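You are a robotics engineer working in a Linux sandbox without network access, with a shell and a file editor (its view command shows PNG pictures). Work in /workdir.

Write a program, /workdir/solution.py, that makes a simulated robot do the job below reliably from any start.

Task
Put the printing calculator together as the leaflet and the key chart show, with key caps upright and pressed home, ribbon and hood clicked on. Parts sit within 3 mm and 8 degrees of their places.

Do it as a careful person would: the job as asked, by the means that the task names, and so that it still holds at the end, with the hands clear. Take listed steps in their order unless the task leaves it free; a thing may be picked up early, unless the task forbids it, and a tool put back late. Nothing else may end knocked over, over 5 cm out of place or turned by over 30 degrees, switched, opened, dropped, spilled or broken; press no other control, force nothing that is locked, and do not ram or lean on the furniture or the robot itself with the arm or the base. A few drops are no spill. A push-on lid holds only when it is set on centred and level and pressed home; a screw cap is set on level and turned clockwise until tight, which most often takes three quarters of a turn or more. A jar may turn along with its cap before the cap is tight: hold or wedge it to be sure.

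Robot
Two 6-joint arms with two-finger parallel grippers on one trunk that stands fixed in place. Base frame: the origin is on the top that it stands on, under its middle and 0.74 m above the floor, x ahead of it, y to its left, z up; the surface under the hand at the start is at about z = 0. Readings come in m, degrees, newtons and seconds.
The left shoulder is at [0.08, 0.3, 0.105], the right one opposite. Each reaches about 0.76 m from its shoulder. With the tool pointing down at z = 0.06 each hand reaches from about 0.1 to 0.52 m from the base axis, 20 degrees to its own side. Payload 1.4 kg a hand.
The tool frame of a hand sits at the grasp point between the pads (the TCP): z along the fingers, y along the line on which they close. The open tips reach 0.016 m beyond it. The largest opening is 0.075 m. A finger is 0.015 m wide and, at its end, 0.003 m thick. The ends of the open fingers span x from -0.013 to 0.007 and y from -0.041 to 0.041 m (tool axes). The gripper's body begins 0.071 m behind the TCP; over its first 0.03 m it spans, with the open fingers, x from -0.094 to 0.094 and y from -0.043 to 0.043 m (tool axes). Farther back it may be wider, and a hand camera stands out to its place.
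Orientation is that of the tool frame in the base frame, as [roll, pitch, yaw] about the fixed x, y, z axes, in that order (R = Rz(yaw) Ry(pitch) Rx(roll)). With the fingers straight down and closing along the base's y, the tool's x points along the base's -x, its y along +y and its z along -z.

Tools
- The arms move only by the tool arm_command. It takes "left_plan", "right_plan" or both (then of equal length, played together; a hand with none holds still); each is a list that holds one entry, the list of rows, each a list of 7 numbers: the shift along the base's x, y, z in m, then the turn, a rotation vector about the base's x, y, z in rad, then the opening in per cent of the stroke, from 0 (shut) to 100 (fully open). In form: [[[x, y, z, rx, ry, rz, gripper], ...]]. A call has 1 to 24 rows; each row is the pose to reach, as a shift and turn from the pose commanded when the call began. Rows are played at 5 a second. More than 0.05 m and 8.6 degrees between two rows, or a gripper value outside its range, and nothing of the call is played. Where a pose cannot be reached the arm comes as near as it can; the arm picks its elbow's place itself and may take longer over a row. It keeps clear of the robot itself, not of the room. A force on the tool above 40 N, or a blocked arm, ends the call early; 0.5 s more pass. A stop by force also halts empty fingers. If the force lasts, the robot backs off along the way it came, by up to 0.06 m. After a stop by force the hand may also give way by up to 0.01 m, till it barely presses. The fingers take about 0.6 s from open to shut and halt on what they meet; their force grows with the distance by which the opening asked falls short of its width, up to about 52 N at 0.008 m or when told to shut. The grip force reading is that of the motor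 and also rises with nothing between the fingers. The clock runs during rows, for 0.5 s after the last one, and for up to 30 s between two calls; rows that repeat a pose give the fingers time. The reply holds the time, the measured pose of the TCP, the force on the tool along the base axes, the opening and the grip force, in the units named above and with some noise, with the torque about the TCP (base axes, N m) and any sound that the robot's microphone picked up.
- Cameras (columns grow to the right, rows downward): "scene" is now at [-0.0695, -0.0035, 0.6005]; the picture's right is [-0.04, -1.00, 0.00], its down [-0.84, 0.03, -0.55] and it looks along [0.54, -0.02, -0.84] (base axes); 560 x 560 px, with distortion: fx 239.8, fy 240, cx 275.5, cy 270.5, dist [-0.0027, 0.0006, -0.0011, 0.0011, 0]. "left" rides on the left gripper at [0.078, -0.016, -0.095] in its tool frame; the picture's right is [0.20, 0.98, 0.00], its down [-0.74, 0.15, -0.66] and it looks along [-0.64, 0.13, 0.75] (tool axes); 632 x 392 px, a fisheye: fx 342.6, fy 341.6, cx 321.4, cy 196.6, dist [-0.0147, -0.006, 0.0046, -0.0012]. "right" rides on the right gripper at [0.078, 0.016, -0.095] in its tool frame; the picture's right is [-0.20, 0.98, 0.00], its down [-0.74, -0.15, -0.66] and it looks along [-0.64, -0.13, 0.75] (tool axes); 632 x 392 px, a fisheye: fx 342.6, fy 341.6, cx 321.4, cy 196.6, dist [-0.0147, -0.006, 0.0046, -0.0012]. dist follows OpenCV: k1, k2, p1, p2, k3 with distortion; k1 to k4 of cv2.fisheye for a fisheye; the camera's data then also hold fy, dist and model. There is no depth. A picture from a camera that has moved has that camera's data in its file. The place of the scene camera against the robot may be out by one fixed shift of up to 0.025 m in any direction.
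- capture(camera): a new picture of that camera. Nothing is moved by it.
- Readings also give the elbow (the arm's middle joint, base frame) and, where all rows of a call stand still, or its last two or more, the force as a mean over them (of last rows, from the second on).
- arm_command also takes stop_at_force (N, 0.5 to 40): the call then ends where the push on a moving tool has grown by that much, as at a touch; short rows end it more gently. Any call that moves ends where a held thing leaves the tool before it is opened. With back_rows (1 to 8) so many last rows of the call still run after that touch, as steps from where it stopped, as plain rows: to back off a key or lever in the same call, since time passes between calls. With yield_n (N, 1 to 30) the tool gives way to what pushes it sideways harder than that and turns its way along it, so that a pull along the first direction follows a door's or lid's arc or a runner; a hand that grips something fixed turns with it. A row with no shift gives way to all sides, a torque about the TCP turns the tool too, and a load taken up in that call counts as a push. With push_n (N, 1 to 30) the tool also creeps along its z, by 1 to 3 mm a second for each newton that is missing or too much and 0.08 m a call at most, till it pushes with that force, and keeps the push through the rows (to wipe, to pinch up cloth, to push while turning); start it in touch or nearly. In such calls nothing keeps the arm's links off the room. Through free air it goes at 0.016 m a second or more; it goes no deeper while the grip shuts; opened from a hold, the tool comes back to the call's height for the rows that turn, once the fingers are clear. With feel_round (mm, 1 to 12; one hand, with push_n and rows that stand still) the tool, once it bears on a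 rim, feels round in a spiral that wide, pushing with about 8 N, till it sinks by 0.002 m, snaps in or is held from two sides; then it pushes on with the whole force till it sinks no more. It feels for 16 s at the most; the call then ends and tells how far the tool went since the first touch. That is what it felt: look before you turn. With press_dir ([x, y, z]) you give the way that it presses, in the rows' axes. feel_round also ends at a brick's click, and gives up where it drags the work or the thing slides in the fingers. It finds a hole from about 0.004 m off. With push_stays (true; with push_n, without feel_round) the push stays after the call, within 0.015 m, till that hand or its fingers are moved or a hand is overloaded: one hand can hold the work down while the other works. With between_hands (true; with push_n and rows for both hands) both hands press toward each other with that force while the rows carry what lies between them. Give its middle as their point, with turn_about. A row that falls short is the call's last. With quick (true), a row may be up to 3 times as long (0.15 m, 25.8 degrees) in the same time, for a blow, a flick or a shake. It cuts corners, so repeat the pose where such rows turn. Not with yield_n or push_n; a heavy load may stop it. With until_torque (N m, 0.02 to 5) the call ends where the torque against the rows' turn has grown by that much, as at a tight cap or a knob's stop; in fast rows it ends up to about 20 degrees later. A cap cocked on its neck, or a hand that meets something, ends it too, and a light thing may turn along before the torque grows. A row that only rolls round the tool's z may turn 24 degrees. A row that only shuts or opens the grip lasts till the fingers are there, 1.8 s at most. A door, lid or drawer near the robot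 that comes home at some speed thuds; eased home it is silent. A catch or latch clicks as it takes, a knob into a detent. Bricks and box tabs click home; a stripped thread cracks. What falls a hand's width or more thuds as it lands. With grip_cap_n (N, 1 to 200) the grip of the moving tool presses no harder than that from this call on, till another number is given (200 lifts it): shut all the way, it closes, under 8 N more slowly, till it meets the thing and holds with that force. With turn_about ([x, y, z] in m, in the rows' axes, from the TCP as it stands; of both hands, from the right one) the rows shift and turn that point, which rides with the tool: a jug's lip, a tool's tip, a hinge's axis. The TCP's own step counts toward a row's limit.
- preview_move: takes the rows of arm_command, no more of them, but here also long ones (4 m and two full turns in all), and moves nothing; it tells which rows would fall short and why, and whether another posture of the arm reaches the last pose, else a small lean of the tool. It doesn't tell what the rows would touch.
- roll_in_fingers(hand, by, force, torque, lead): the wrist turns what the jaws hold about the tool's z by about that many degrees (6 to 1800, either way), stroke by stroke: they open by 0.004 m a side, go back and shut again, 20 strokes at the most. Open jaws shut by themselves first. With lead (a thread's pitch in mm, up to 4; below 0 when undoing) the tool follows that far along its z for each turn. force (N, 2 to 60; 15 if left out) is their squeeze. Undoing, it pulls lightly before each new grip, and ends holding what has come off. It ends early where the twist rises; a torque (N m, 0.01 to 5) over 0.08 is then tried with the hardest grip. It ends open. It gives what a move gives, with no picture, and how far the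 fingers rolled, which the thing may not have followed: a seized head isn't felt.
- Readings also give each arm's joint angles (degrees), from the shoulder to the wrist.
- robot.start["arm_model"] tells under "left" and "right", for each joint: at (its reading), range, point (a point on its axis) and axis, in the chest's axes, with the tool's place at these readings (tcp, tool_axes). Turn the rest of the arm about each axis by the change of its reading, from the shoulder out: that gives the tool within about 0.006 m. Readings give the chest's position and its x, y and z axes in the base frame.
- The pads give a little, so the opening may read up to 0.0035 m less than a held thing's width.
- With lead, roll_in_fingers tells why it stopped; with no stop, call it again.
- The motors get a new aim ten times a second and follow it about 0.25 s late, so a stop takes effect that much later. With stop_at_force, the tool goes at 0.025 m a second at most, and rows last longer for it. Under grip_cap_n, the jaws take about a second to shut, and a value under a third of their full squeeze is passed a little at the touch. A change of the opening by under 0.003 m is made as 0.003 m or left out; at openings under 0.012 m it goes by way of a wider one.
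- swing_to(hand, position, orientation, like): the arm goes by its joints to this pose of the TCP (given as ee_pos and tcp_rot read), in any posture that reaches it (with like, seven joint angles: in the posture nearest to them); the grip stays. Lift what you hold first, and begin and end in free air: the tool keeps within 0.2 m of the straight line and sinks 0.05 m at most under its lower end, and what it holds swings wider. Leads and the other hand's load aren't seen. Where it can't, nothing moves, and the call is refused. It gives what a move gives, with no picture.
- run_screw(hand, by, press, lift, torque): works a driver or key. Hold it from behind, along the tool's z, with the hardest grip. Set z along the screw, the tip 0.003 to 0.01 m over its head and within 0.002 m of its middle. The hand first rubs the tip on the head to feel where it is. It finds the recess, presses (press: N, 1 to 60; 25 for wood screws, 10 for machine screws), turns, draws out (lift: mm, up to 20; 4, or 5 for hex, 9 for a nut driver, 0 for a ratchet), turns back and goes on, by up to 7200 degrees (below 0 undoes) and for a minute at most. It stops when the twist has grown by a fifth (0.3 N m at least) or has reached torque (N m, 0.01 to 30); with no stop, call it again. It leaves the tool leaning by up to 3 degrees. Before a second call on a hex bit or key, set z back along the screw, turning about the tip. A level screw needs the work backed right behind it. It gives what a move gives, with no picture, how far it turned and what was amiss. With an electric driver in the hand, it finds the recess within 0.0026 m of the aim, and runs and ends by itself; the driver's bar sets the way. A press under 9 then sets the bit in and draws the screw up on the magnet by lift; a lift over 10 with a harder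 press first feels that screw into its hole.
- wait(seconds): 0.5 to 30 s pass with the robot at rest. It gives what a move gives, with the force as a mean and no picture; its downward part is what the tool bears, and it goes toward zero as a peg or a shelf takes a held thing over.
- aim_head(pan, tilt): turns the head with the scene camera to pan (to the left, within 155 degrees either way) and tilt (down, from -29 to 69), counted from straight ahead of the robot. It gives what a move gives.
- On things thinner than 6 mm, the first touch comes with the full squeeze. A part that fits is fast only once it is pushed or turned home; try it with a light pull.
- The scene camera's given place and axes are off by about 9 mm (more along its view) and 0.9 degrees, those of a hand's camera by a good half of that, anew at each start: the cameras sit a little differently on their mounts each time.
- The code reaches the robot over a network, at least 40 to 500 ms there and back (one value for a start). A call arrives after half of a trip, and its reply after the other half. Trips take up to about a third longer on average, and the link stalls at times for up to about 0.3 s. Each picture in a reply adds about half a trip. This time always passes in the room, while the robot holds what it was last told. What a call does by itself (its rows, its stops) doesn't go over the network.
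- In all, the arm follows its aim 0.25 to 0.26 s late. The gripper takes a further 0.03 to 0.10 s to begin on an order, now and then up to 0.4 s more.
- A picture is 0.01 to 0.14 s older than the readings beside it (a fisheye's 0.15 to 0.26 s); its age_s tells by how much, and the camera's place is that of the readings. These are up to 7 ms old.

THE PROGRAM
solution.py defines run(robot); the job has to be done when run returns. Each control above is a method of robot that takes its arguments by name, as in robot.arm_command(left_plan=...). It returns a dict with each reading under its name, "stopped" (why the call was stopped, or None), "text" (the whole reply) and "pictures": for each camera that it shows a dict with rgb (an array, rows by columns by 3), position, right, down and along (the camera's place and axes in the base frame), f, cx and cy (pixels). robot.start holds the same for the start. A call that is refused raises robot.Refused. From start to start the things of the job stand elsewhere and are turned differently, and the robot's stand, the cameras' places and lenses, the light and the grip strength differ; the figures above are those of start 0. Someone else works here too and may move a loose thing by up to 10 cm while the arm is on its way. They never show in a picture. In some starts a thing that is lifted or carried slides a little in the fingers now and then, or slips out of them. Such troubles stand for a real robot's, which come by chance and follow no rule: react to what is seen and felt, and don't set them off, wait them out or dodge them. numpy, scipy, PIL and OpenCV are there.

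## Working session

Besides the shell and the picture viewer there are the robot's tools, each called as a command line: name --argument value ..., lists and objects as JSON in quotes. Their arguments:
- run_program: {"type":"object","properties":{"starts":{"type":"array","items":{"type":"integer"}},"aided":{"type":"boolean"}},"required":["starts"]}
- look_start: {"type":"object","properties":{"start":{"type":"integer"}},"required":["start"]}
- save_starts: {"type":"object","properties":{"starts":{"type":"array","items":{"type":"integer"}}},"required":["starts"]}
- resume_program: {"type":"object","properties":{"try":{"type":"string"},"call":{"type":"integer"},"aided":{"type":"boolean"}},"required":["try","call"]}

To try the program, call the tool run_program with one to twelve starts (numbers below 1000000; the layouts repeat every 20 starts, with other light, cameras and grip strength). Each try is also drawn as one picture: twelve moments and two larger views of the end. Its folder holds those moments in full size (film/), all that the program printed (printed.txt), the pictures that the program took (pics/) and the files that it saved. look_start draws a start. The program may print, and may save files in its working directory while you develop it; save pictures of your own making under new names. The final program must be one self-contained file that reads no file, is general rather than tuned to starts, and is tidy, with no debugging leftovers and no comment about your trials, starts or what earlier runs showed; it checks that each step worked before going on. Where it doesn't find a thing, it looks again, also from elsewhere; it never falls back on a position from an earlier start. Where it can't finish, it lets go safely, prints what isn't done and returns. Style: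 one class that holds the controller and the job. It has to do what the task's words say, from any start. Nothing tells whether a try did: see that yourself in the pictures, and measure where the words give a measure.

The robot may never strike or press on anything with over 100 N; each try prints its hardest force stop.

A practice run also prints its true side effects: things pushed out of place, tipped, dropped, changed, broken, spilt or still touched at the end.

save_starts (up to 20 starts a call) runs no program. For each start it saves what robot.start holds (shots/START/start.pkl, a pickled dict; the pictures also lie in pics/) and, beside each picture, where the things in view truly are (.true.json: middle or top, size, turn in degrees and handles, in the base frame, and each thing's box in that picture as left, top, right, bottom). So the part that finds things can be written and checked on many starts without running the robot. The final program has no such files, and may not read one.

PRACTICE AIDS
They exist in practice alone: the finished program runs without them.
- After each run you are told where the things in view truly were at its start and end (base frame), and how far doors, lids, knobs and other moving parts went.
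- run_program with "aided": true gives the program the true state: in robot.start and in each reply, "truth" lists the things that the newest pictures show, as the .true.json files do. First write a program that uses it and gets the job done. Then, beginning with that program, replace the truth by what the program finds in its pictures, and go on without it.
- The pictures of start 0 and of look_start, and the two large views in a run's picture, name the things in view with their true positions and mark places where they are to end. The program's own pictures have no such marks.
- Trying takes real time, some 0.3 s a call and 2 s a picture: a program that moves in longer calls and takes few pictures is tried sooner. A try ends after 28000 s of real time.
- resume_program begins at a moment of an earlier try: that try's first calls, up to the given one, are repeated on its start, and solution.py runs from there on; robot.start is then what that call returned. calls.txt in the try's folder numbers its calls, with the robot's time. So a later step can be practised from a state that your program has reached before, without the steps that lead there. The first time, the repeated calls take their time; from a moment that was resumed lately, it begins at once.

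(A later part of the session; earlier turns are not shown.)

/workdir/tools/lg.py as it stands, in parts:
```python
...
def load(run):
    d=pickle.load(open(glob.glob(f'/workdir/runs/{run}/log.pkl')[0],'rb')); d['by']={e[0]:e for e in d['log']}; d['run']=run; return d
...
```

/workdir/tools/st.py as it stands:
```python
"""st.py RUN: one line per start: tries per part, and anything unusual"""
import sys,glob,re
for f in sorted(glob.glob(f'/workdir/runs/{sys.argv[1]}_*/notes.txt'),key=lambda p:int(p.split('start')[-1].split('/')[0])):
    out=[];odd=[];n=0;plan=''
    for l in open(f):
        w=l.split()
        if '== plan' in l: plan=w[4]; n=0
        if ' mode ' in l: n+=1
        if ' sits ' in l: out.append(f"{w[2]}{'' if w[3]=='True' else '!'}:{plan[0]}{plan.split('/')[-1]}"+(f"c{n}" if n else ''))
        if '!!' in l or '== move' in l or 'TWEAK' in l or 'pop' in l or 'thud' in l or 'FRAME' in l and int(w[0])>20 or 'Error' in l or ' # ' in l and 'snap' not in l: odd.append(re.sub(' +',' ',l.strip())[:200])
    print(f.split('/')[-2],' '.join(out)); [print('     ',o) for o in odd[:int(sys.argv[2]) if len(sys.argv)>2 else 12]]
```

```bash
cd /workdir; python tools/st.py 022 | cut -c1-200; awk '/== plan roll/{p=1} p' runs/022_start110/notes.txt | grep -v ' mode ' | sed 's/  */ /g; s/\[ /[/g' | cut -c1-170 | head -32; python - <<'E'
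import sys; sys.path.insert(0,'/workdir/tools')
from lg import *
d=load('022_start110'); k0=0
for n,name,k,r in d['log']:
    if 76<n<100 and name!='preview_move':
        print(n,name[:7],r.get('right_opening'),r.get('right_grasp_force'),r.get('right_ft_force'),r.get('right_ee_pos'),r.get('right_tcp_rot'),[(t['centre'],t.get('tilt'),t['yaw']) for t in r.get('truth',[]) if t['name'].startswith('paper')])
E
```

```text
022_start105 ribbon:r20c1 hood:r20c1 roll:r20c1 7:l0c1 8:r20c1 9:l10c1 -:l20c3 4:l10c1 5:l10c1 6:r10c1 +:l10c1 1:l10c1 2:r10c1 3:l10c1 T:l20c1 0:l10c2
      361 !! pick_up T does not lie between the fingers
022_start110 ribbon:r10c1 hood:r20c1
      83 # arm_command stopped in row 13 (right hand): the held thing left the tool; the commanded pose is now the measured one ['stopped in row 13 (right hand): the held thing left the tool; the comm
      83 !! set_on roll has slipped out of the fingers
      212 == move roll r-90/0 spare 24 merit 22 [ 29.88 -145.42 27.95] [ 0. 0. 93.09] tool 3/0 -> 90/0 at [ 30. -245. 28.] left 0
      227 FRAME [ 3.13 -8.76 2.37] [-1.48 -0.34 -0.22]
      231 FRAME [-1.44 -4.76 3.91] [-1.69 0.21 -0.04]
      357 == move roll None [ 106.28 -108.13 26.35] [ 0. 0. 37.99] None
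      366 FRAME [-1.32 14.15 0.24] [ 0.55 -0.1 0.36]
      397 !! approach roll is not to be found within reach
      400 FRAME [-0.59 -0.48 7.32] [ 0.03 -0.02 0.04]
      560 FRAME [ 1.64 -10.11 3.33] [-1.78 -0.24 -0.29]
      564 FRAME [ 4.75 -5.42 2.67] [-2.06 -1.59 -2.54]
      573 FRAME [-6.36 16.78 0.73] [0.98 0.02 2.84]
022_start111 ribbon:r20c1 hood:r20c1 roll:r20c1 7:l10c1 8:r20c2 9:l20c1 -:l20c1 4:l10c1 5:l10c2 6:r10c1 +:l20c1 1:l10c1 2:r10c1 3:l10c1 T:l10c1 0:l10c1
022_start112 ribbon:r20c2 hood:r20c1 roll:r20c1 7:l10c6 8:r20c1 9:l20c1 -:l20c1 4:l10c1 5:l10c2 6:r10c1 +:l20c2 1:l10c1 2:r10c2 3:l10c2 T:l10c1 0:l10c1
022_start113 ribbon:r30c1 hood:r30c1 roll:l5c1 7:l0c1 8:r30c1 9:l10c2 -:l10c1 4:l10c1 5:l10c1 6:r20c2 +:l10c2 1:l10c1 2:r20c1 3:l10c2 T:l10c1 0:l20c1
022_start114 ribbon:r10c1 hood:r10c1 roll:r0c1 7:r20c2 8:r10c1 9:l30c2 -:l30c1 4:l10c1 5:l20c1 6:r10c2 +:l30c2 1:l10c1 2:r10c1 3:l20c2 T:r20c2 0:l10c1
75 == plan roll r90/10 spare 24 merit 38 [-8.74 -189.65 28.05] [0. 0. 0.04]
77 scan 8:0.90 2:0.91 roll:0.67
82 picked q 0.66 0.66 [-2.12 -0.57 -0.35] 45.9
83 # arm_command stopped in row 13 (right hand): the held thing left the tool; the commanded pose is now the measured one ['stopped in row 13 (right hand): the held thing
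83 !! set_on roll has slipped out of the fingers
86 scan +:0.92 3:0.87
86 suspects [[-34.0, 13.0, 69.0]]
92 tumbled 0.27 0.41 [-43.19 24.76 65.63] [2.24 -0.49 0.94]
95 scan 
95 suspects [[59.0, 158.0, 26.0]]
102 tumbled 0.07 0.33 [68.33 165.82 24.5 ] [-0.11 0.01 174.23]
106 scan 2:0.93 7:0.93 8:0.93 T:0.91 4:0.89 1:0.90 3:0.85 +:0.81
106 suspects []
109 scan 8:0.93 6:0.93 2:0.89 roll:0.79
112 == plan roll l-90/20 spare 24 merit 36 [56.94 169.06 28.02] [0. 0. 89.3]
114 scan +:0.96 3:0.87 5:0.84 9:0.80
117 scan 7:0.91 +:0.95 -:0.95 3:0.88 4:0.86 1:0.86 5:0.87 9:0.82
117 suspects []
120 scan +:0.97 7:0.93 1:0.92 3:0.89 5:0.90 9:0.87
120 suspects []
123 scan T:0.91 7:0.92 -:0.95 +:0.92 0:0.88 3:0.90 1:0.89 4:0.86 5:0.80 6:0.76
123 suspects []
126 scan 1:0.92 7:0.92 -:0.92 4:0.88 3:0.92 5:0.91 T:0.85 9:0.86
126 suspects [[-74.0, 73.0, 58.0], [119.0, 392.0, 55.0]]
132 tumbled 0.30 0.44 [-63.19 66.69 61.4 ] [-1.14 3.53 85.72]
138 tumbled 0.27 0.41 [130.02 389.88 54.5 ] [-11.25 -5.13 15.51]
141 scan T:0.92 0:0.89 -:0.91 7:0.88 4:0.87 1:0.89 +:0.88 5:0.72 9:0.67
141 suspects []
144 scan T:0.94 -:0.93 7:0.93 4:0.90 0:0.86 3:0.85 9:0.77
144 suspects [[-48.0, 20.0, 68.0]]
151 tumbled 0.27 0.41 [-42.16 22.97 60.45] [-4.86 -1.46 -2.06]
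155 scan +:0.96 5:0.90 9:0.87 7:0.85 3:0.84 1:0.67
77 capture None None None None None [([0.34, -0.235, 0.028], 0, -90.0)]
78 arm_com 0.0723 0.0 [-0.7, -0.8, 0.7] [0.3401, -0.2443, 0.0847] [-170.3, 8.4, -90.5] [([0.34, -0.235, 0.028], 0, -90.0)]
79 arm_com 0.0723 0.0 [-0.5, -0.1, 0.3] [0.3396, -0.2428, 0.0327] [-170.4, 8.4, -90.5] [([0.34, -0.235, 0.028], 0, -90.0)]
80 capture None None None None None [([0.34, -0.235, 0.028], 0, -90.0)]
81 arm_com 0.0475 30.2 [0.2, 0.2, 0.0] [0.339, -0.2423, 0.031] [-170.7, 8.3, -90.4] [([0.341, -0.235, 0.028], 0, -90.0)]
82 arm_com 0.0459 29.5 [-0.4, -0.4, -1.5] [0.3366, -0.2439, 0.0476] [-171.4, 8.0, -90.7] [([0.341, -0.237, 0.029], 10, -90.0)]
83 arm_com 0.0224 0.1 [1.3, 0.6, 0.1] [0.4446, -0.0884, 0.1365] [-169.0, 7.7, -90.1] [([0.457, -0.169, 0.035], 152, 128.0)]
85 arm_com 0.0003 0.0 [1.4, 0.0, 0.9] [0.3833, -0.0538, 0.1266] [174.8, 6.8, 177.9] [([0.457, -0.169, 0.035], 152, 128.0)]
86 capture None None None None None [([0.457, -0.169, 0.035], 152, 128.0)]
88 arm_com 0.0003 0.2 [0.7, 0.1, -1.0] [0.3233, -0.0423, 0.1303] [-178.6, 8.3, 178.1] [([0.457, -0.169, 0.035], 152, 128.0)]
89 capture None None None None None [([0.457, -0.169, 0.035], 152, 128.0)]
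91 arm_com 0.0003 0.0 [1.2, 0.0, 0.5] [0.3198, -0.0485, 0.1301] [179.3, 7.0, -107.5] [([0.457, -0.169, 0.035], 152, 128.0)]
92 capture None None None None None [([0.457, -0.169, 0.035], 152, 128.0)]
94 arm_com 0.0003 0.2 [-1.8, -0.2, 0.0] [0.38, -0.1803, 0.1315] [179.8, 1.3, 178.5] [([0.457, -0.169, 0.035], 152, 128.0)]
95 capture None None None None None [([0.457, -0.169, 0.035], 152, 128.0)]
96 arm_com 0.0003 0.1 [-0.6, 0.4, -0.2] [0.2451, -0.4401, 0.147] [179.2, 6.2, 177.6] [([0.457, -0.169, 0.035], 152, 128.0)]
98 arm_com 0.0003 0.1 [-0.7, 0.9, -0.8] [0.245, -0.4401, 0.147] [179.1, 6.2, 177.6] [([0.457, -0.169, 0.035], 152, 128.0)]
99 capture None None None None None [([0.457, -0.169, 0.035], 152, 128.0)]
```

View /workdir/runs/022_start110/film.png

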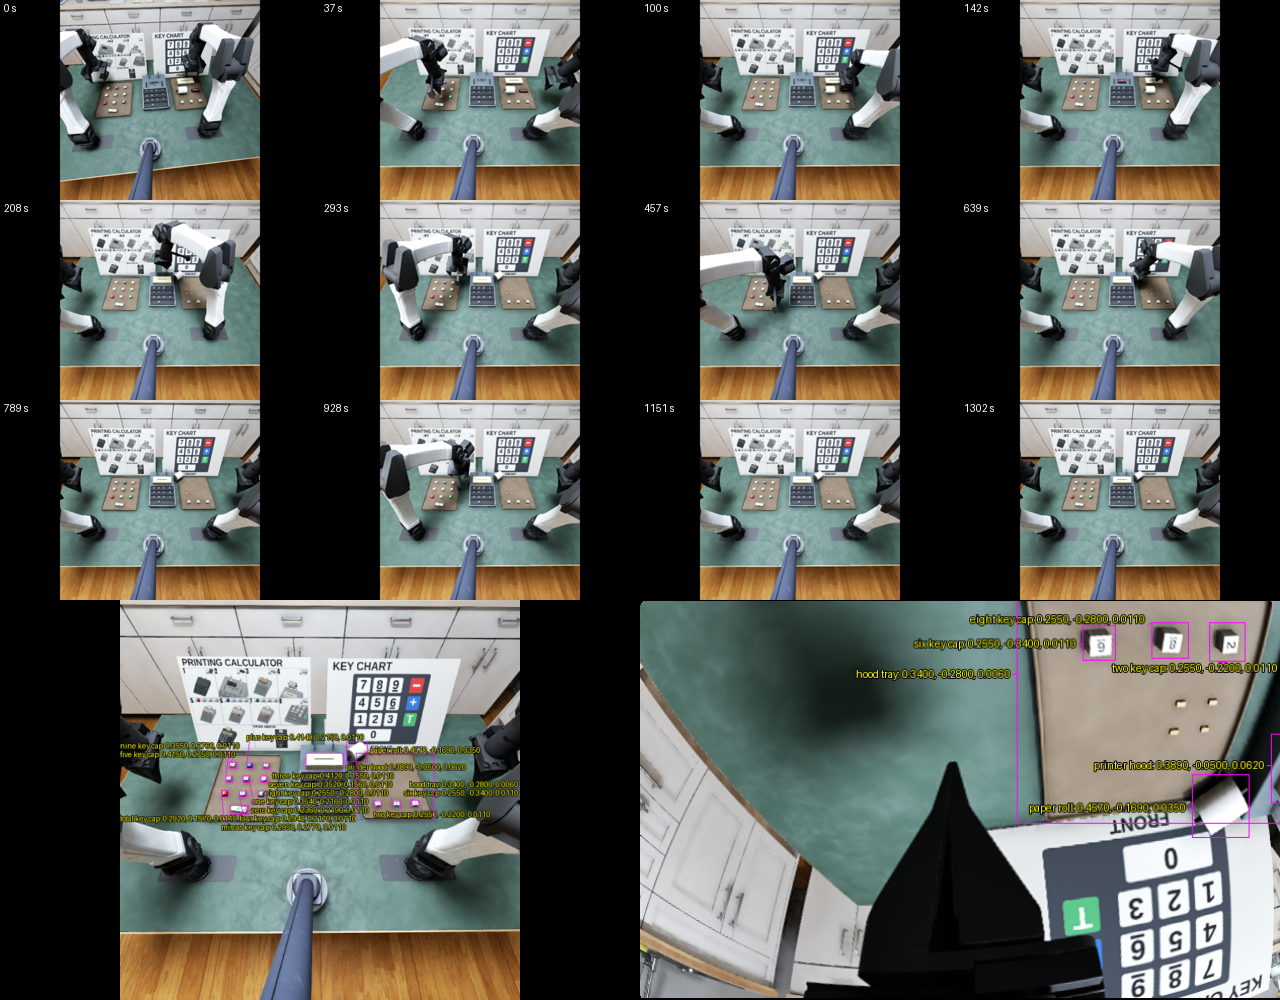

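```bash
cd /workdir && wc -l src/*.py solution.py && cat tools/mk.sh && ls scratch | head -100 && ls runs | tail -30
```

```text
   166 src/a_geometry.py
   194 src/b_vision.py
   203 src/c_shapes.py
   219 src/d_spot.py
   695 src/e_job.py
  1563 solution.py
  3040 total
#!/bin/bash
cd /workdir; for f in src/*.py; do cat $f; [ $f != src/e_job.py ] && printf '\n\n'; done > solution.py; [ $# -gt 0 ] && cat scratch/dev.py "$@" >> solution.py; python -m py_compile solution.py
C0.pkl
C2.pkl
CP1.pkl
CP2.pkl
CP3.pkl
CP4.pkl
FP.pkl
FP2.pkl
ab.py
all0.png
all1.png
ba0.py
base.py
c1.py
c2.py
c3.py
c4.py
c5.py
c6.py
d1.py
d2.pkl
d2.py
d3.py
dev.py
e1.py
e2.py
e3.py
e4.py
e5.py
e6.py
e7.py
f0.py
f1.py
f2.py
f3.py
f4.py
f5.py
f6.py
f7.py
f8.py
fallen.py
g1.py
glyphs.pkl
h1.py
h2.py
h3.py
h4.py
h5.py
k1.py
k2.pkl
k2.py
k3.py
k4.py
k5.py
k6.pkl
k6.py
k6b.pkl
k7.py
m0.py
m1.png
m1.py
m2.png
o.png
p1.py
p2.py
p3.py
r1.py
rect.py
s0.png
s1.py
slip.py
sol009.py
src014
src015
src017
src019
v0.png
v1.png
v1.py
v2.png
v3.png
v4.png
z.png
z1.png
zf.py
015_start4
015_start5
016_start2
017_start14
017_start2
017_start3
017_start4
017_start6
017_start7
017_start8
017_start9
018_start0
018_start11
018_start4
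018_start6
019_start2
019_start3
019_start7
019_start9
020_start9
021_start0
021_start1
021_start14
021_start6
022_start105
022_start110
022_start111
022_start112
022_start113
022_start114
```

```bash
cd /workdir && sed -n 1,420p src/e_job.py
```

```text
# ---------------------------------------------------------------- the job

ATTEMPTS = 12
TRAVEL_HEIGHT = 130.0
OVERVIEWS = [(x, 240) for x in (-100, 30)]
SEARCH_VIEWS = [(x, y) for x in (-100, 30, -40, -170) for y in (240, -240, 130, -130, 360, -360, 0)]
REST_SPOTS = [(x, y) for x in (-90, -30, 30) for y in (190, 245, 300, -245, -290)]
DOWN = np.array([0.0, 0.0, -1.0, 0.0, 0.0, 0.0])


class Setback(Exception):
    """A step did not work."""


class CalculatorAssembly:
    """Finds the calculator and its loose parts with the cameras and fits the parts one by one."""

    def __init__(self, robot):
        self.robot, self.readings = robot, robot.start
        self.calculator, self.surroundings, self.parts = calculator_model(), room_model(), parts_in_order()
        self.world, self.room, self.sightings = np.eye(4), None, []
        self.oriented = self.clicked = False
        self.arms = [Record(hand=hand, side=side, grip=WIDEST, held=None, parked=False, eye=None,
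                            chain=chain_of(robot.start['arm_model'][hand], np.array(robot.start['chest position'])),
                            error=np.zeros(len(ERROR_SPREAD)), doubt=np.diag(ERROR_SPREAD ** 2))
                     for hand, side in (('left', 1), ('right', -1))]

    # ------------------------------------------------------------ what is known

    def opening(self, arm):
        return self.readings[arm.hand + '_opening'] * 1000

    def joints(self, arm):
        return np.radians(self.readings[arm.hand + '_joint angles'])[JOINTS]

    def reading(self, arm):
        """The tool's pose in the base frame, as the motors tell it."""
        position = np.array(self.readings[arm.hand + '_ee_pos']) * 1000
        return shifted(*position) @ turned(*self.readings[arm.hand + '_tcp_rot'])

    def tool(self, arm):
        """Where the tool is believed to be."""
        return inv(self.world) @ stepped(self.reading(arm), error_basis(arm.chain, self.joints(arm)) @ arm.error)

    def aim_for(self, arm, goal):
        """The reading at which the tool will be at the goal, with the joint angles and the room that they leave."""
        joints, _ = solve_joints(arm.chain, self.world @ goal)
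        aim = stepped(self.world @ goal, -error_basis(arm.chain, joints) @ arm.error)
        joints, room = solve_joints(arm.chain, aim, joints)
        return Record(pose=aim, joints=joints, room=room)

    def nearer_arm(self, x, y):
        return self.arms[0 if apply(self.world, [x, y, 0])[1] > 0 else 1]

    def outward(self, arm, T):
        """The level direction from the arm's shoulder to a pose."""
        return unit((T[:3, 3] - apply(inv(self.world), arm.chain.points[0])) * [1, 1, 0])

    def fitted_parts(self, frame=np.eye(4)):
        return [(part.model, frame @ part.seat) for part in self.parts if part.fitted]

    def loose_parts(self, frame=np.eye(4)):
        return [(sighting.shape.model, frame @ sighting.pose) for sighting in self.sightings if sighting.best > 0.7]

    def obstacles(self):
        return [(self.surroundings, self.room), (self.calculator, np.eye(4))] + self.fitted_parts() + self.loose_parts()

    # ------------------------------------------------------------ motion

    def rows(self, arm, steps):
        rows = [[*map(float, step[:3] / 1000), *map(float, step[3:]), arm.grip / WIDEST * 100] for step in steps]
        return {arm.hand + '_plan': [rows]}

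    def command(self, arm, steps, **options):
        """Plays steps from the pose last commanded, and attends to what is heard and felt meanwhile."""
        self.readings = self.robot.arm_command(**self.rows(arm, steps), **options)
        arm.parked, hold, text = False, arm.held, self.readings['text']
        if 'snap' in text or 'pop' in text:
            self.clicked = text.rfind('snap') > text.rfind('pop')
        if hold and self.opening(arm) < hold.width - 5:
            arm.held, hold.part.last_seen = None, self.tool(arm) @ hold.in_hand
            raise Setback(f'{hold.part.name} has slipped out of the fingers')
        if self.readings['stopped'] or 'out of reach' in text:
            raise Setback(self.readings['stopped'] or f'the {arm.hand} hand fell short')

    def set_grip(self, arm, opening, squeeze=200):
        arm.grip = min(opening, WIDEST)
        self.command(arm, [np.zeros(6)] * 4, grip_cap_n=squeeze)

    def move(self, arm, *goals, pace=35.0):
        """Takes the tool along straight lines through the goals."""
        path = [self.reading(arm)]
        for goal in goals:
            path += line(path[-1], self.aim_for(arm, goal).pose, pace)
        for first in range(0, len(path) - 1, 23):
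            steps = [step_between(path[first], T) for T in path[first + 1:first + 24]]
            self.command(arm, steps + steps[-1:])

    def halfway(self, arm, start, end):
        """The pose between two others; a wide turn goes round the way that the joints allow."""
        middle = stepped(start, step_between(start, end) / 2)
        if gap_between(start, end)[1] > 120:
            joints = (self.aim_for(arm, start).joints + self.aim_for(arm, end).joints) / 2
            middle[:3, :3] = (inv(self.world) @ forward(arm.chain, joints)[0])[:3, :3]
        return middle

    def within_reach(self, arm, goal):
        """The goal, leaning outward as far as the wrist needs to get there; or None."""
        for lean in np.radians(np.arange(0, 45, 4)):
            leaning = stepped(goal, np.r_[0, 0, 0, lean * np.cross(self.outward(arm, goal), UP)])
            if self.aim_for(arm, leaning).room > 5:
                return leaning
        return None

    def route(self, arm, goal):
        """Poses that lead up, across above everything on the table, and down to the goal."""
        start, end = (shifted(z=max(0, TRAVEL_HEIGHT - T[2, 3])) @ T for T in (self.tool(arm), goal))
        tops = [self.within_reach(arm, T) for T in (start, self.halfway(arm, start, end), end)]
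        return [T for T in tops if T is not None] + [goal]

    def travel(self, arm, goal):
        self.move(arm, *self.route(arm, goal))

    def carry(self, arm, goal):
        """Takes a held part across no higher than it must go, so that it would not fall far."""
        hold, start, scene = arm.held, self.tool(arm), self.obstacles()
        points = np.vstack([hand_points(hold.width), apply(hold.in_hand, hold.shape.model.points)])
        tallest = max([2 * p.half[2] for p in self.parts if not p.fitted and p is not hold.part] + [8])

        def lift_over(T):
            least = max(0, TRAY_FLOOR + tallest + 10 - apply(T, points)[:, 2].min())
            lifts = least + np.arange(0, 100, 5)
            return next((h for h in lifts if clearance(apply(T, points) + h * UP, scene) > 9), lifts[-1])

        middle = self.halfway(arm, start, goal)
        path = [start] + line(start, middle, 20) + line(middle, goal, 20)
        lifts = [lift_over(T) for T in path]
        path = [shifted(z=max(lifts[max(0, k - 1):k + 2])) @ T for k, T in enumerate(path)]
        self.move(arm, *[T for T in (self.within_reach(arm, T) for T in path) if T is not None], goal, pace=25)

    def can_go(self, arm, goal):
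        """Whether the arm gets to the goal, and a little nearer, without meeting the robot's own body."""
        self.make_way_for(arm)
        goals = self.route(arm, shifted(z=40) @ goal) + [shifted(*-6 * self.outward(arm, goal)) @ goal]
        steps = [step_between(self.reading(arm), self.aim_for(arm, T).pose) for T in goals]
        return 'fall short' not in self.robot.preview_move(**self.rows(arm, steps))['text']

    def rise(self, arm, height):
        self.move(arm, shifted(z=height) @ self.tool(arm), pace=12)

    def creep(self, arm, step, lift):
        """A small exact step: it ends by way of a lift, where a fading wiggle takes the stiction out of the joints."""
        wiggle = forward(arm.chain, self.joints(arm))[1] @ np.radians([1.2, 0, 0, 0, 1.5, 1.5])
        top = step - lift * DOWN
        steps = [-0.7 * max(top[2], 0) * DOWN]
        steps += [top + wiggle * share for share in (1, 1, -0.8, -0.8, 0.6, 0.6, -0.4, -0.4, 0.25, 0.25, -0.12)]
        self.command(arm, steps + [step - lift * share * DOWN for share in np.linspace(0.9, 0, 11) ** 1.3] + [step])

    def push_down(self, arm, force):
        """Pushes straight down and eases off again: each soft joint is wound up by just its share of the load."""
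        joints = self.joints(arm)
        T, J = forward(arm.chain, joints)
        windup = J.T @ (force * DOWN) / JOINT_STIFFNESS
        shares = (0.2, 0.4, 0.6, 0.8, 0.9, 1, 1, 1, 1, 0.75, 0.5, 0.25, 0, 0)
        self.command(arm, [step_between(T, forward(arm.chain, joints + share * windup)[0]) for share in shares])

    def park(self, arm):
        if not arm.parked:
            self.travel(arm, inv(self.world) @ shifted(260, 420 * arm.side, 150) @ downward(lean=10))
            arm.parked = True

    def make_way_for(self, arm):
        for other in self.arms:
            if other is not arm:
                self.park(other)

    # ------------------------------------------------------------ seeing

    def picture(self, camera):
        return view_of(self.robot.capture(camera=camera)['pictures'][camera])

    def look(self, arm):
        """A picture from the hand, with the calculator's frame and the fingers placed in the camera."""
        view = self.picture(arm.hand)
        view.frame = arm.eye @ inv(self.tool(arm))
        view.hiding = [(hand_model(self.opening(arm)), arm.eye)]
        return view

    def find_calculator(self):
        """Places the calculator's frame roughly, from the scene camera."""
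        for arm in self.arms:
            self.park(arm)
        for tilt in (57, 50, 64):
            self.robot.aim_head(pan=0, tilt=tilt)
            view = self.picture('scene')
            ahead = inv(view.read) @ shifted(350)
            starts = [T for yaw in spread(30, 6) for T in search(view, self.calculator, ahead @ turned(z=yaw), around(
                ahead, spread(150, 6), spread(240, 6), yaw=[yaw]), count=2, blur=1.5)]
            found = best_of(fit(view, self.calculator, T, self.fitted_parts(T), (40, 40, 15, 0.004, 0.004, 0.1), (5, 3))
                            for T in starts)
            if found.share > 0.55:
                self.move_frame(inv(self.world) @ view.read @ found.pose)
                self.room = np.eye(4) if self.room is None else self.room
                return
        raise Setback('the calculator is not to be seen')

    def move_frame(self, T):
        """Lets the calculator's frame follow the calculator, which is found at T."""
        T = shifted(*T[:2, 3]) @ turned(z=heading(T))
        self.world, self.room = self.world @ T, None if self.room is None else inv(T) @ self.room
        for sighting in self.sightings:
            sighting.pose = inv(T) @ sighting.pose

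    def calibrate_eye(self, arm):
        """Finds how the hand's camera sits on its mount, from the fingers in its picture."""
        nominal = inv(camera_mount(arm.side))
        shifts = twists(grid(spread(21, 1.5), spread(21, 1.5), spread(20, 4), [0], [0], [0])) @ nominal
        view, opening = view_of(self.robot.start['pictures'][arm.hand]), self.robot.start[arm.hand + '_opening'] * 1000
        for height in (150, 120, 90, None):
            hand = hand_model(opening)
            found = best_of(fit(view, hand, T, slack=(6, 6, 6, 0.01, 0.01, 0.01), prior=nominal, reaches=(8, 4, 3))
                            for T in search(view, hand, nominal, shifts, blur=3))
            if found.share > 0.6:
                arm.eye = found.pose
                return
            if height:
                self.travel(arm, shifted(-60, 240 * arm.side, height) @ downward(lean=20))
                view, opening = self.picture(arm.hand), self.opening(arm)
        raise Setback(f'the {arm.hand} camera does not show the fingers')

    def register(self, view, doubt=8):
        """Lines the view's frame up with the calculator in the picture, and tells whether that worked."""
        hiding, wide = view.hiding + self.fitted_parts(view.frame), doubt > 10
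        shifts = spread(doubt, 3 if wide else 2)
        guesses = around(view.frame, shifts, shifts, *((spread(12, 6), spread(2, 2)) if wide else ()))
        found = best_of(fit(view, self.calculator, T, hiding, reaches=(8, 5, 3))
                        for T in search(view, self.calculator, view.frame, guesses, hiding, 6 if wide else 2, 2.5))
        if found.share < (0.55 if wide else 0.35) or found.count < 80:
            return False
        view.frame = found.pose
        return True

    def learn(self, arm, view):
        """Learns the arm's errors from a registered view; a jump means that the calculator has moved."""
        tool = inv(view.frame) @ arm.eye
        distance, angle = gap_between(self.tool(arm), tool)
        if self.oriented and (distance > 7 or angle > 2.5):
            self.move_frame(self.tool(arm) @ inv(tool))
        H = error_basis(arm.chain, self.joints(arm))
        surprise = step_between(self.reading(arm), self.world @ tool) - H @ arm.error
        gain = arm.doubt @ H.T @ np.linalg.inv(H @ arm.doubt @ H.T + np.diag(np.repeat([0.8, 0.003], 3) ** 2))
        arm.error, arm.doubt = arm.error + gain @ surprise, arm.doubt - gain @ H @ arm.doubt

    def look_near(self, arm):
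        """A picture from the hand that is lined up with the calculator if the hand is near it."""
        view, (x, y) = self.look(arm), self.tool(arm)[:2, 3]
        if abs(x) < 150 and abs(y) < 125 and self.register(view):
            self.learn(arm, view)
        view.room = view.frame @ self.room
        view.hiding += [(self.calculator, view.frame), *self.fitted_parts(view.frame)]
        return view

    def calibrate_arm(self, arm):
        """Looks at the calculator from several sides to learn where the hand truly is."""
        seen = 0
        arm.error, arm.doubt = np.zeros(len(ERROR_SPREAD)), np.diag(ERROR_SPREAD ** 2)
        for x, y, yaw in ((-80, 70, 0), (-40, 0, 0), (-50, 40, -80), (-110, 30, -20), (-60, 110, -50), (-100, 0, 0)):
            goal = self.within_reach(arm, shifted(x, y * arm.side, TRAVEL_HEIGHT) @ downward(yaw * arm.side))
            if goal is not None and seen < 3:
                self.travel(arm, goal)
                view = self.look(arm)
                if self.register(view, 10 if seen else 54):
                    self.learn(arm, view)
                    seen += 1
        if seen < 2:
            raise Setback(f'the {arm.hand} hand does not see the calculator')

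    def orient(self):
        """Finds the calculator, tunes both arms to it and looks over the trays."""
        self.sightings = []
        self.find_calculator()
        for arm in self.arms:
            self.make_way_for(arm)
            if arm.eye is None:
                self.calibrate_eye(arm)
            self.set_grip(arm, WIDEST)
            self.calibrate_arm(arm)
            for x, y in OVERVIEWS:
                self.survey(x, y * arm.side)
        self.oriented = True

    # ------------------------------------------------------------ finding the parts

    def scan(self, view, expected=()):
        """Notes the loose parts that stand upright in a picture, and returns these sightings."""
        fresh = sightings_in(view, [part for part in self.parts if not part.fitted], expected)
        self.sightings = distinct(fresh + self.sightings)
        return fresh

    def survey(self, x, y):
        """Scans the table from above a place, with the fingers shut and out of the way; returns the view, if any."""
        arm = self.nearer_arm(x, y)
        goal = self.within_reach(arm, shifted(x, y, TRAVEL_HEIGHT) @ downward())
        if goal is None or x > apply(self.room, [BOARD_FOOT, y, 0])[0] - 60 or not self.can_go(arm, goal):
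            return None
        arm.grip = 0
        self.travel(arm, goal)
        view = self.look_near(arm)
        self.scan(view)
        return view

    def likeliest(self, part):
        """The sighting that may best be the part, if any may."""
        def odds(s):
            return s.trust - 4 * (s.best - s.matches[part.name][0])
        return max((s for s in self.sightings if part.name in s.matches and odds(s) > 0.2), key=odds, default=None)

    def forget(self, T):
        self.sightings = [sighting for sighting in self.sightings if gap_between(sighting.pose, T)[0] > 10]

    def upright(self, part, sighting):
        """The part's pose in a sighting; of the turns that look alike, the one next to its turn on the calculator."""
        yaw = heading(sighting.pose) + sighting.matches[part.name][1]
        return shifted(*sighting.pose[:3, 3]) @ turned(z=(yaw + 45) % part.symmetry - 45)

    def hover_over(self, hold):
        self.make_way_for(hold.arm)
        hold.part.tried.append((hold.arm.hand, hold.grasp))
        hold.arm.grip = min(hold.width + hold.spare, WIDEST)
        self.travel(hold.arm, shifted(z=30 + hold.shape.half[2]) @ hold.source @ hold.grasp)
        return self.look_near(hold.arm)

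    def check_sighting(self, part, sighting):
        """Brings an open hand above a sighting; returns the hold if it is the part indeed."""
        self.forget(sighting.pose)
        source = part.last_seen = self.upright(part, sighting)
        hold = self.plan_fitting(part, source) or self.plan_setting_down(part, part, source)
        for seen in self.scan(self.hover_over(hold), [sighting]) if hold else ():
            if part.name in seen.matches and seen.matches[part.name][0] == seen.best > 0.62:
                hold.source = self.upright(part, seen)
                distance, angle = gap_between(source, hold.source)
                if distance < 8 and angle < 12:
                    self.forget(seen.pose)
                    return hold
        return None

    def views_of(self, place):
        """Pictures of a place from two sides, from close by."""
        views, scene, arm = [], self.obstacles(), self.nearer_arm(*place[:2])
        for yaws in ((0, 20, -20), (-75, 75, -50, 50), (50, -50)):
            goals = (shifted(*place) @ shifted(z=height) @ downward(yaw * arm.side, lean)
                     for yaw, height, lean in grid(yaws, (60, 85, 110), (10, 0, 25)))
            goal = next((T for T in goals if len(views) < 2 and self.aim_for(arm, T).room > 5
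                         and clearance(apply(T, hand_points(0)), scene) > 10 and self.can_go(arm, T)), None)
            if goal is not None:
                arm.grip = 0
                self.travel(arm, goal)
                views.append(self.look_near(arm))
        return views

    def is_vacant(self, place):
        """Whether a loose thing can have its middle at a place."""
        return clearance(place[None], [(self.surroundings, self.room)] + self.fitted_parts()) > 2.5

    def check_suspect(self, part, place):
        """Takes a close look at something that may be the part, tumbled; returns a hold to set it down better."""
        views = self.views_of(place)
        found = tumbled_pose(views, part, place) if len(views) > 1 else None
        if found is None or found.share < 0.62 or not self.is_vacant(found.pose[:3, 3]):
            return None
        for view in views:
            if any(gap_between(seen.pose, found.pose)[0] < 8 and seen.best > 0.7
                   for seen in self.scan(view, [Record(pose=found.pose, shape=part)])):
                return None
        self.forget(found.pose)
        hold = self.plan_setting_down(part, found.shape, found.pose)
        if hold:
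            self.hover_over(hold)
        return hold

    def approach(self, part):
        """Finds the part, wherever and however it lies, and returns a hold with the open hand above it."""
        places, checked = list(SEARCH_VIEWS), []
        if part.last_seen is not None:
            places.append(tuple(part.last_seen[:2, 3] - [20, 0]))
        for turn in range(len(places)):
            for _ in range(3):
                sighting = self.likeliest(part)
                hold = sighting and (turn or not part.disturbed) and self.check_sighting(part, sighting)
                if hold:
                    return hold
            if part.last_seen is not None:
                places.sort(key=lambda place: norm(part.last_seen[:2, 3] - [20, 0] - place))
            view = self.survey(*places.pop(0))
            if view and (part.disturbed or turn > 3) and not self.likeliest(part):
                ground = [(self.surroundings, view.room), (self.calculator, view.frame)]
                known = self.fitted_parts(view.frame) + self.loose_parts(view.frame)
                fresh = [place for place in suspects(view, part, ground, known)
                         if self.is_vacant(place) and all(norm(place - other) > 12 for other in checked)]
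                for place in fresh[:2]:
                    checked.append(place)
                    hold = self.check_suspect(part, place)
                    if hold:
                        return hold
        part.searches, self.oriented = part.searches + 1, False
        raise Setback(f'{part.name} is not to be found within reach')

    # ------------------------------------------------------------ planning

    def ease(self, arm, T):
        """A score for how easily the arm gets to a tool pose from above."""
        room = min(self.aim_for(arm, shifted(z=height) @ T).room for height in (0, 45))
        return min(room, 10) / 2 if room > 2 else -np.inf

    def holds_on(self, part, shape, source, leans, tips):
        """The ways in which either arm may take a part, or its stand-in, with its camera in sight of it."""
        scene = self.obstacles()
        for grasp, width, awkward in grasps_on(shape, leans, tips):
            T = source @ grasp
            free, spare = max((freedom(T, (width - 2, width + spare / 2, width + spare), scene) + spare / 3, spare)
```

```bash
cd /workdir && sed -n 420,695p src/e_job.py
```

```text
            free, spare = max((freedom(T, (width - 2, width + spare / 2, width + spare), scene) + spare / 3, spare)
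                              for spare in (24, 16, 10))
            for arm in self.arms if T[2, 2] < -0.78 and np.isfinite(free) else ():
                sight_line = np.linspace((T @ inv(arm.eye))[:3, 3], source[:3, 3], 12)[:-1]
                again = sum(hand == arm.hand and gap_between(grasp, tried)[1] < 8 for hand, tried in part.tried)
                merit = free + self.ease(arm, T) - awkward - 4 * again + 2 * (arm.side * source[1, 3] > 0)
                if np.isfinite(merit) and clearance(sight_line, scene) > 2:
                    yield Record(part=part, shape=shape, arm=arm, source=source, grasp=grasp, width=width,
                                 spare=spare, merit=merit)

    def best_hold(self, holds):
        """Of holds with their targets, the best one that keeps clear of the robot's body; or None."""
        holds = sorted((hold for hold in holds if np.isfinite(hold.merit)), key=lambda hold: -hold.merit)
        return next((hold for hold in holds
                     if all(self.can_go(hold.arm, T @ hold.grasp) for T in (hold.source, hold.target))), None)

    def plan_fitting(self, part, source):
        """A hold that suits both where the part stands and its seat."""
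        holds = list(self.holds_on(part, part, source, (0, 5, 10, 20, 30), [part.tips, part.tips + 2]))
        scene = self.obstacles()
        for hold in holds:
            hold.target, T = part.seat, part.seat @ hold.grasp
            hold.merit += self.ease(hold.arm, T) + freedom(T, (hold.width - 2, hold.width + 7), scene)
        return self.best_hold(holds)

    def plan_setting_down(self, part, shape, source):
        """A hold that brings the part to a free spot on a tray, and nearer to upright and straight than it is."""
        holds = list(self.holds_on(part, shape, source, spread(48, 12), [part.tips, part.tips + 4]))
        spots = [shifted(*apply(self.room, [x, y, TRAY_FLOOR])) for x, y in REST_SPOTS]
        spots = sorted((T for T in spots if all(gap_between(s.pose, T)[0] > norm(s.shape.half) + norm(part.half) + 15
                                                for s in self.sightings)), key=lambda T: gap_between(source, T)[0])
        turns, scene, plans = [downward(*turn) for turn in grid((0, 90, -90), spread(36, 12))], self.obstacles(), []
        for arm in self.arms:
            for turn in turns:
                ends = (T @ shifted(z=9) @ turn @ shifted(*-PAD) for T in spots)
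                end = next((T for T in ends if freedom(T, (17, 41), scene) > 6 and self.ease(arm, T) > 2), None)
                for hold in [hold for hold in holds if hold.arm is arm and end is not None]:
                    target = end @ inv(hold.grasp)
                    target[2, 3] += TRAY_FLOOR - apply(target, shape.model.solids[0].corners)[:, 2].min()
                    merit = hold.merit - work_left(shape, target) - gap_between(source, target)[0] / 50
                    plans.append(Record(**{**vars(hold), 'target': target, 'merit': merit}))
        return self.best_hold(plans)

    # ------------------------------------------------------------ picking up and setting down

    def reach_down(self, arm, goal, pace):
        push = self.readings[arm.hand + '_ft_force'][2]
        self.move(arm, goal, pace=pace)
        if self.readings[arm.hand + '_ft_force'][2] > max(push, 0) + 9:
            raise Setback(f'the {arm.hand} hand has come down on something')

    def straddle(self, hold):
        """Lowers the open fingers round the part and centres them by sight; returns what they still miss by."""
        arm, part, shape, source = hold.arm, hold.part, hold.shape, hold.source
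        self.reach_down(arm, shifted(z=2 * shape.half[2] + 4) @ source @ hold.grasp, 12)
        for tolerance in (1, 1.3, 1.6, 2):
            self.reach_down(arm, source @ hold.grasp, 8)
            view = self.look(arm)
            guess = view.frame @ hold.source
            found = locate(view, shape, guess, poses_near(guess, 7), (1.5, 1.5, 1.5, 0.01, 0.01, 0.2))
            if found.share < 0.6 and min(found.share, found.match) < 0.4 or misread(view, shape, found, self.parts):
                raise Setback(f'{part.name} does not lie between the fingers')
            source = inv(view.frame) @ found.pose
            miss = untwist(inv(self.tool(arm)) @ source @ hold.grasp)
            if (np.abs(miss) < tolerance * np.array([2.2, 4, 1.8, 1, 1, 0.08])).all():
                hold.source = source
                return miss
        raise Setback(f'the fingers do not get round {part.name}')

    def pick_up(self, hold):
        arm, part = hold.arm, hold.part
        part.last_seen, part.disturbed, self.clicked = hold.source, True, False
        try:
            miss = self.straddle(hold)
        except Setback:
            self.rise(arm, 40)
            raise
        hold.in_hand = shifted(z=-part.rides) @ twist(miss * [1, 0, 1, 0, 1, 0]) @ inv(hold.grasp)
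        self.set_grip(arm, 0, part.squeeze)
        if abs(self.opening(arm) - hold.width + 1) > (3 if hold.target is part.seat else 5):
            self.let_go(hold)
            raise Setback(f'{part.name} is askew between the fingers')
        arm.held = hold
        self.rise(arm, 20)

    def let_go(self, hold):
        self.command(hold.arm, [-4 * DOWN] * 3)
        hold.arm.held = None
        self.set_grip(hold.arm, max(hold.width, self.opening(hold.arm)) + 9)
        self.rise(hold.arm, 35)

    def set_down(self, hold, target):
        goal = target @ inv(hold.in_hand)
        self.carry(hold.arm, shifted(z=20) @ goal)
        self.move(hold.arm, shifted(z=-3) @ goal, pace=5)
        hold.part.last_seen = target
        self.let_go(hold)

    # ------------------------------------------------------------ fitting

    def held_pose(self, hold, view):
        """The held part's pose in the camera. A picture tells its bearing well, but hardly its distance."""
        eye, part = hold.arm.eye, hold.part
        expected = eye @ hold.in_hand
        sight = unit(expected[:3, 3]) @ expected[:3, :3]
        slack = np.diag(np.repeat([4, 0.03], 3) ** 2)
        slack[:3, :3] -= (4 ** 2 - 0.3 ** 2) * np.outer(sight, sight)
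        found = locate(view, part, expected, eye @ around(np.eye(4), spread(4, 1)) @ hold.in_hand, slack)
        if found.share + found.match < 1.1 or gap_between(expected, found.pose)[0] > 2:
            slides = twists(grid(spread(6, 2), [0], spread(9, 1), [0], np.radians(spread(30, 6)), [0]))
            guesses = eye @ shifted(*PAD) @ slides @ shifted(*-PAD) @ hold.in_hand
            slid = locate(view, part, expected, guesses, (1, 1, 5, 0.1, 0.1, 0.05))
            if slid.share + slid.match > max(0.8, found.share + found.match - 0.1):
                found, hold.in_hand = slid, inv(eye) @ slid.pose
        if found.share + found.match < 0.8:
            raise Setback(f'{part.name} is not to be seen between the fingers')
        return found.pose

    def watch(self, hold):
        """A registered view, with the poses of the tool and of the held part against the calculator."""
        view = self.look(hold.arm)
        held = self.held_pose(hold, view)
        view.hiding.append((hold.part.model, held))
        if not (self.register(view) or self.register(view, 30)):
            self.oriented = False
            raise Setback('the calculator is not where it was')
        view.hiding.pop()
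        view.tool, view.part = inv(view.frame) @ hold.arm.eye, inv(view.frame) @ held
        return view

    def feel_depth(self, hold, view):
        """The part stands on its mount's rim: that known height tells how far from the camera it really is."""
        sight = unit((view.part - inv(view.frame))[:3, 3])
        farther = np.clip((hold.part.seat[2, 3] + hold.part.entry - view.part[2, 3]) / sight[2], -4, 4)
        view.part = shifted(*farther * sight) @ view.part
        hold.in_hand = inv(view.tool) @ view.part

    def set_on(self, hold):
        """Lines the part up over its mount, lowers it and presses; where it lands on the rim, it tries again."""
        arm, part = hold.arm, hold.part

        def step_to(height):
            return step_between(view.tool, shifted(z=height) @ part.seat @ inv(view.part) @ view.tool)

        def offset():
            return (view.part - part.seat)[:3, 3]

        self.carry(arm, shifted(z=part.hover + 12) @ part.seat @ inv(hold.in_hand))
        view, level, stalls = self.watch(hold), None, 0
        self.learn(arm, view)
        for attempt in range(14):
            miss = norm(offset()[:2])
            lowering = level is not None or attempt > 0 and miss < 2
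            target = (part.gate or -5) if lowering else part.hover
            step = step_to(target) * np.where(DOWN, 1, 1 if miss > 3 else 0.8)
            if level is not None:
                step[2] = target - level
            self.creep(arm, step, part.hover + 10 - target)
            view, level = self.watch(hold), target if lowering else None
            if lowering and part.gate and offset()[2] < part.gate + 4:
                self.command(arm, [step_to(-5) * share for share in np.linspace(0.1, 1, 12)] + [step_to(-5)])
                view, level = self.watch(hold), -5
            if (self.clicked or lowering and offset()[2] < 0.6 * part.entry) and self.press_home(arm, part):
                return
            if lowering and offset()[2] < 0.4 * part.entry:
                stalls += 1
            elif lowering and not part.gate:
                self.feel_depth(hold, view)
            if stalls > 1:
                return
        raise Setback(f'{part.name} does not go onto its mount')

    def press_home(self, arm, part):
        for force in (part.press, part.press + 8) if part.press else ():
            self.push_down(arm, force)
            if self.clicked:
                break
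        return self.clicked or not part.press

    def press_with_tips(self, hold):
        """Presses on top of a part that stands on its mount, with the fingers shut."""
        arm, part = hold.arm, hold.part
        goal = part.seat @ pose(hold.grasp[:3, :3], part.half[2] * UP) @ shifted(*-TIP)
        self.set_grip(arm, 0)
        self.move(arm, shifted(z=12) @ goal, pace=8)
        self.look_near(arm)
        self.creep(arm, step_between(self.tool(arm), shifted(z=-4) @ goal), 20)
        self.press_home(arm, part)
        self.rise(arm, 35)

    def sits_right(self, view, part):
        seat = view.frame @ part.seat
        view = Record(**{**vars(view), 'hiding': [thing for thing in view.hiding if thing[0] is not part.model]})
        found = locate(view, part, seat, poses_near(seat, 4), (3, 3, 1, 0.03, 0.03, 0.1))
        distance, angle = gap_between(seat, found.pose)
        return (found.share + found.match > 0.9 and distance < 3 and angle < 8
                and not misread(view, part, found, self.parts))

    def is_in_place(self, part, views):
        """Whether the part shows on its seat, in these views or else from close by."""
        return (any(self.sits_right(view, part) for view in views)
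                or any(self.sits_right(view, part) for view in self.views_of(part.seat[:3, 3])))

    def fit_part(self, hold):
        """Puts the held part on, lets go of it, and makes sure that it has clicked and sits as it should."""
        part = hold.part
        try:
            self.set_on(hold)
        except Setback:
            if not self.clicked:
                raise
        part.last_seen = part.seat
        self.let_go(hold)
        seated = self.is_in_place(part, [self.look_near(hold.arm)])
        if seated and part.press and not self.clicked:
            self.travel(hold.arm, shifted(z=35) @ part.seat @ hold.grasp)
            self.press_with_tips(hold)
            seated = self.clicked and self.is_in_place(part, [self.look_near(hold.arm)])
        part.fitted = seated

    # ------------------------------------------------------------ the whole job

    def attempt(self, step, *arguments):
        """Takes a step that may fail."""
        try:
            step(*arguments)
        except (Setback, self.robot.Refused) as setback:
            print('setback:', setback)

    def free_hands(self):
        for hold in [arm.held for arm in self.arms if arm.held]:
            self.set_down(hold, hold.source)

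    def install(self, part):
        """Fetches the part and fits it; where no hold suits its seat, it is set down in a better posture instead."""
        self.free_hands()
        if not self.oriented:
            self.orient()
        hold = self.approach(part)
        self.pick_up(hold)
        if hold.target is part.seat:
            self.fit_part(hold)
        else:
            self.set_down(hold, hold.target)

    def inspect(self):
        """Looks the calculator over once more; the ribbon is out of sight under the hood."""
        views = self.views_of(np.array([-50.0, 0.0, 60.0]))
        for part in self.parts[1:]:
            if not self.is_in_place(part, views):
                part.fitted, part.last_seen = False, part.seat

    def fit_all(self):
        for part in self.parts:
            for _ in range(ATTEMPTS):
                if not part.fitted and part.searches < 2:
                    self.attempt(self.install, part)
            if not part.fitted:
                raise Setback(f'{part.name} could not be fitted')

    def work(self):
        self.fit_all()
        self.attempt(self.inspect)
        self.fit_all()

    def assemble(self):
        self.attempt(self.work)
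        self.attempt(self.free_hands)
        for arm in self.arms:
            self.attempt(self.park, arm)
        missing = [part.name for part in self.parts if not part.fitted]
        print('not done, still to be fitted: ' + ' '.join(missing) if missing else 'the calculator is put together')


def run(robot):
    CalculatorAssembly(robot).assemble()
```

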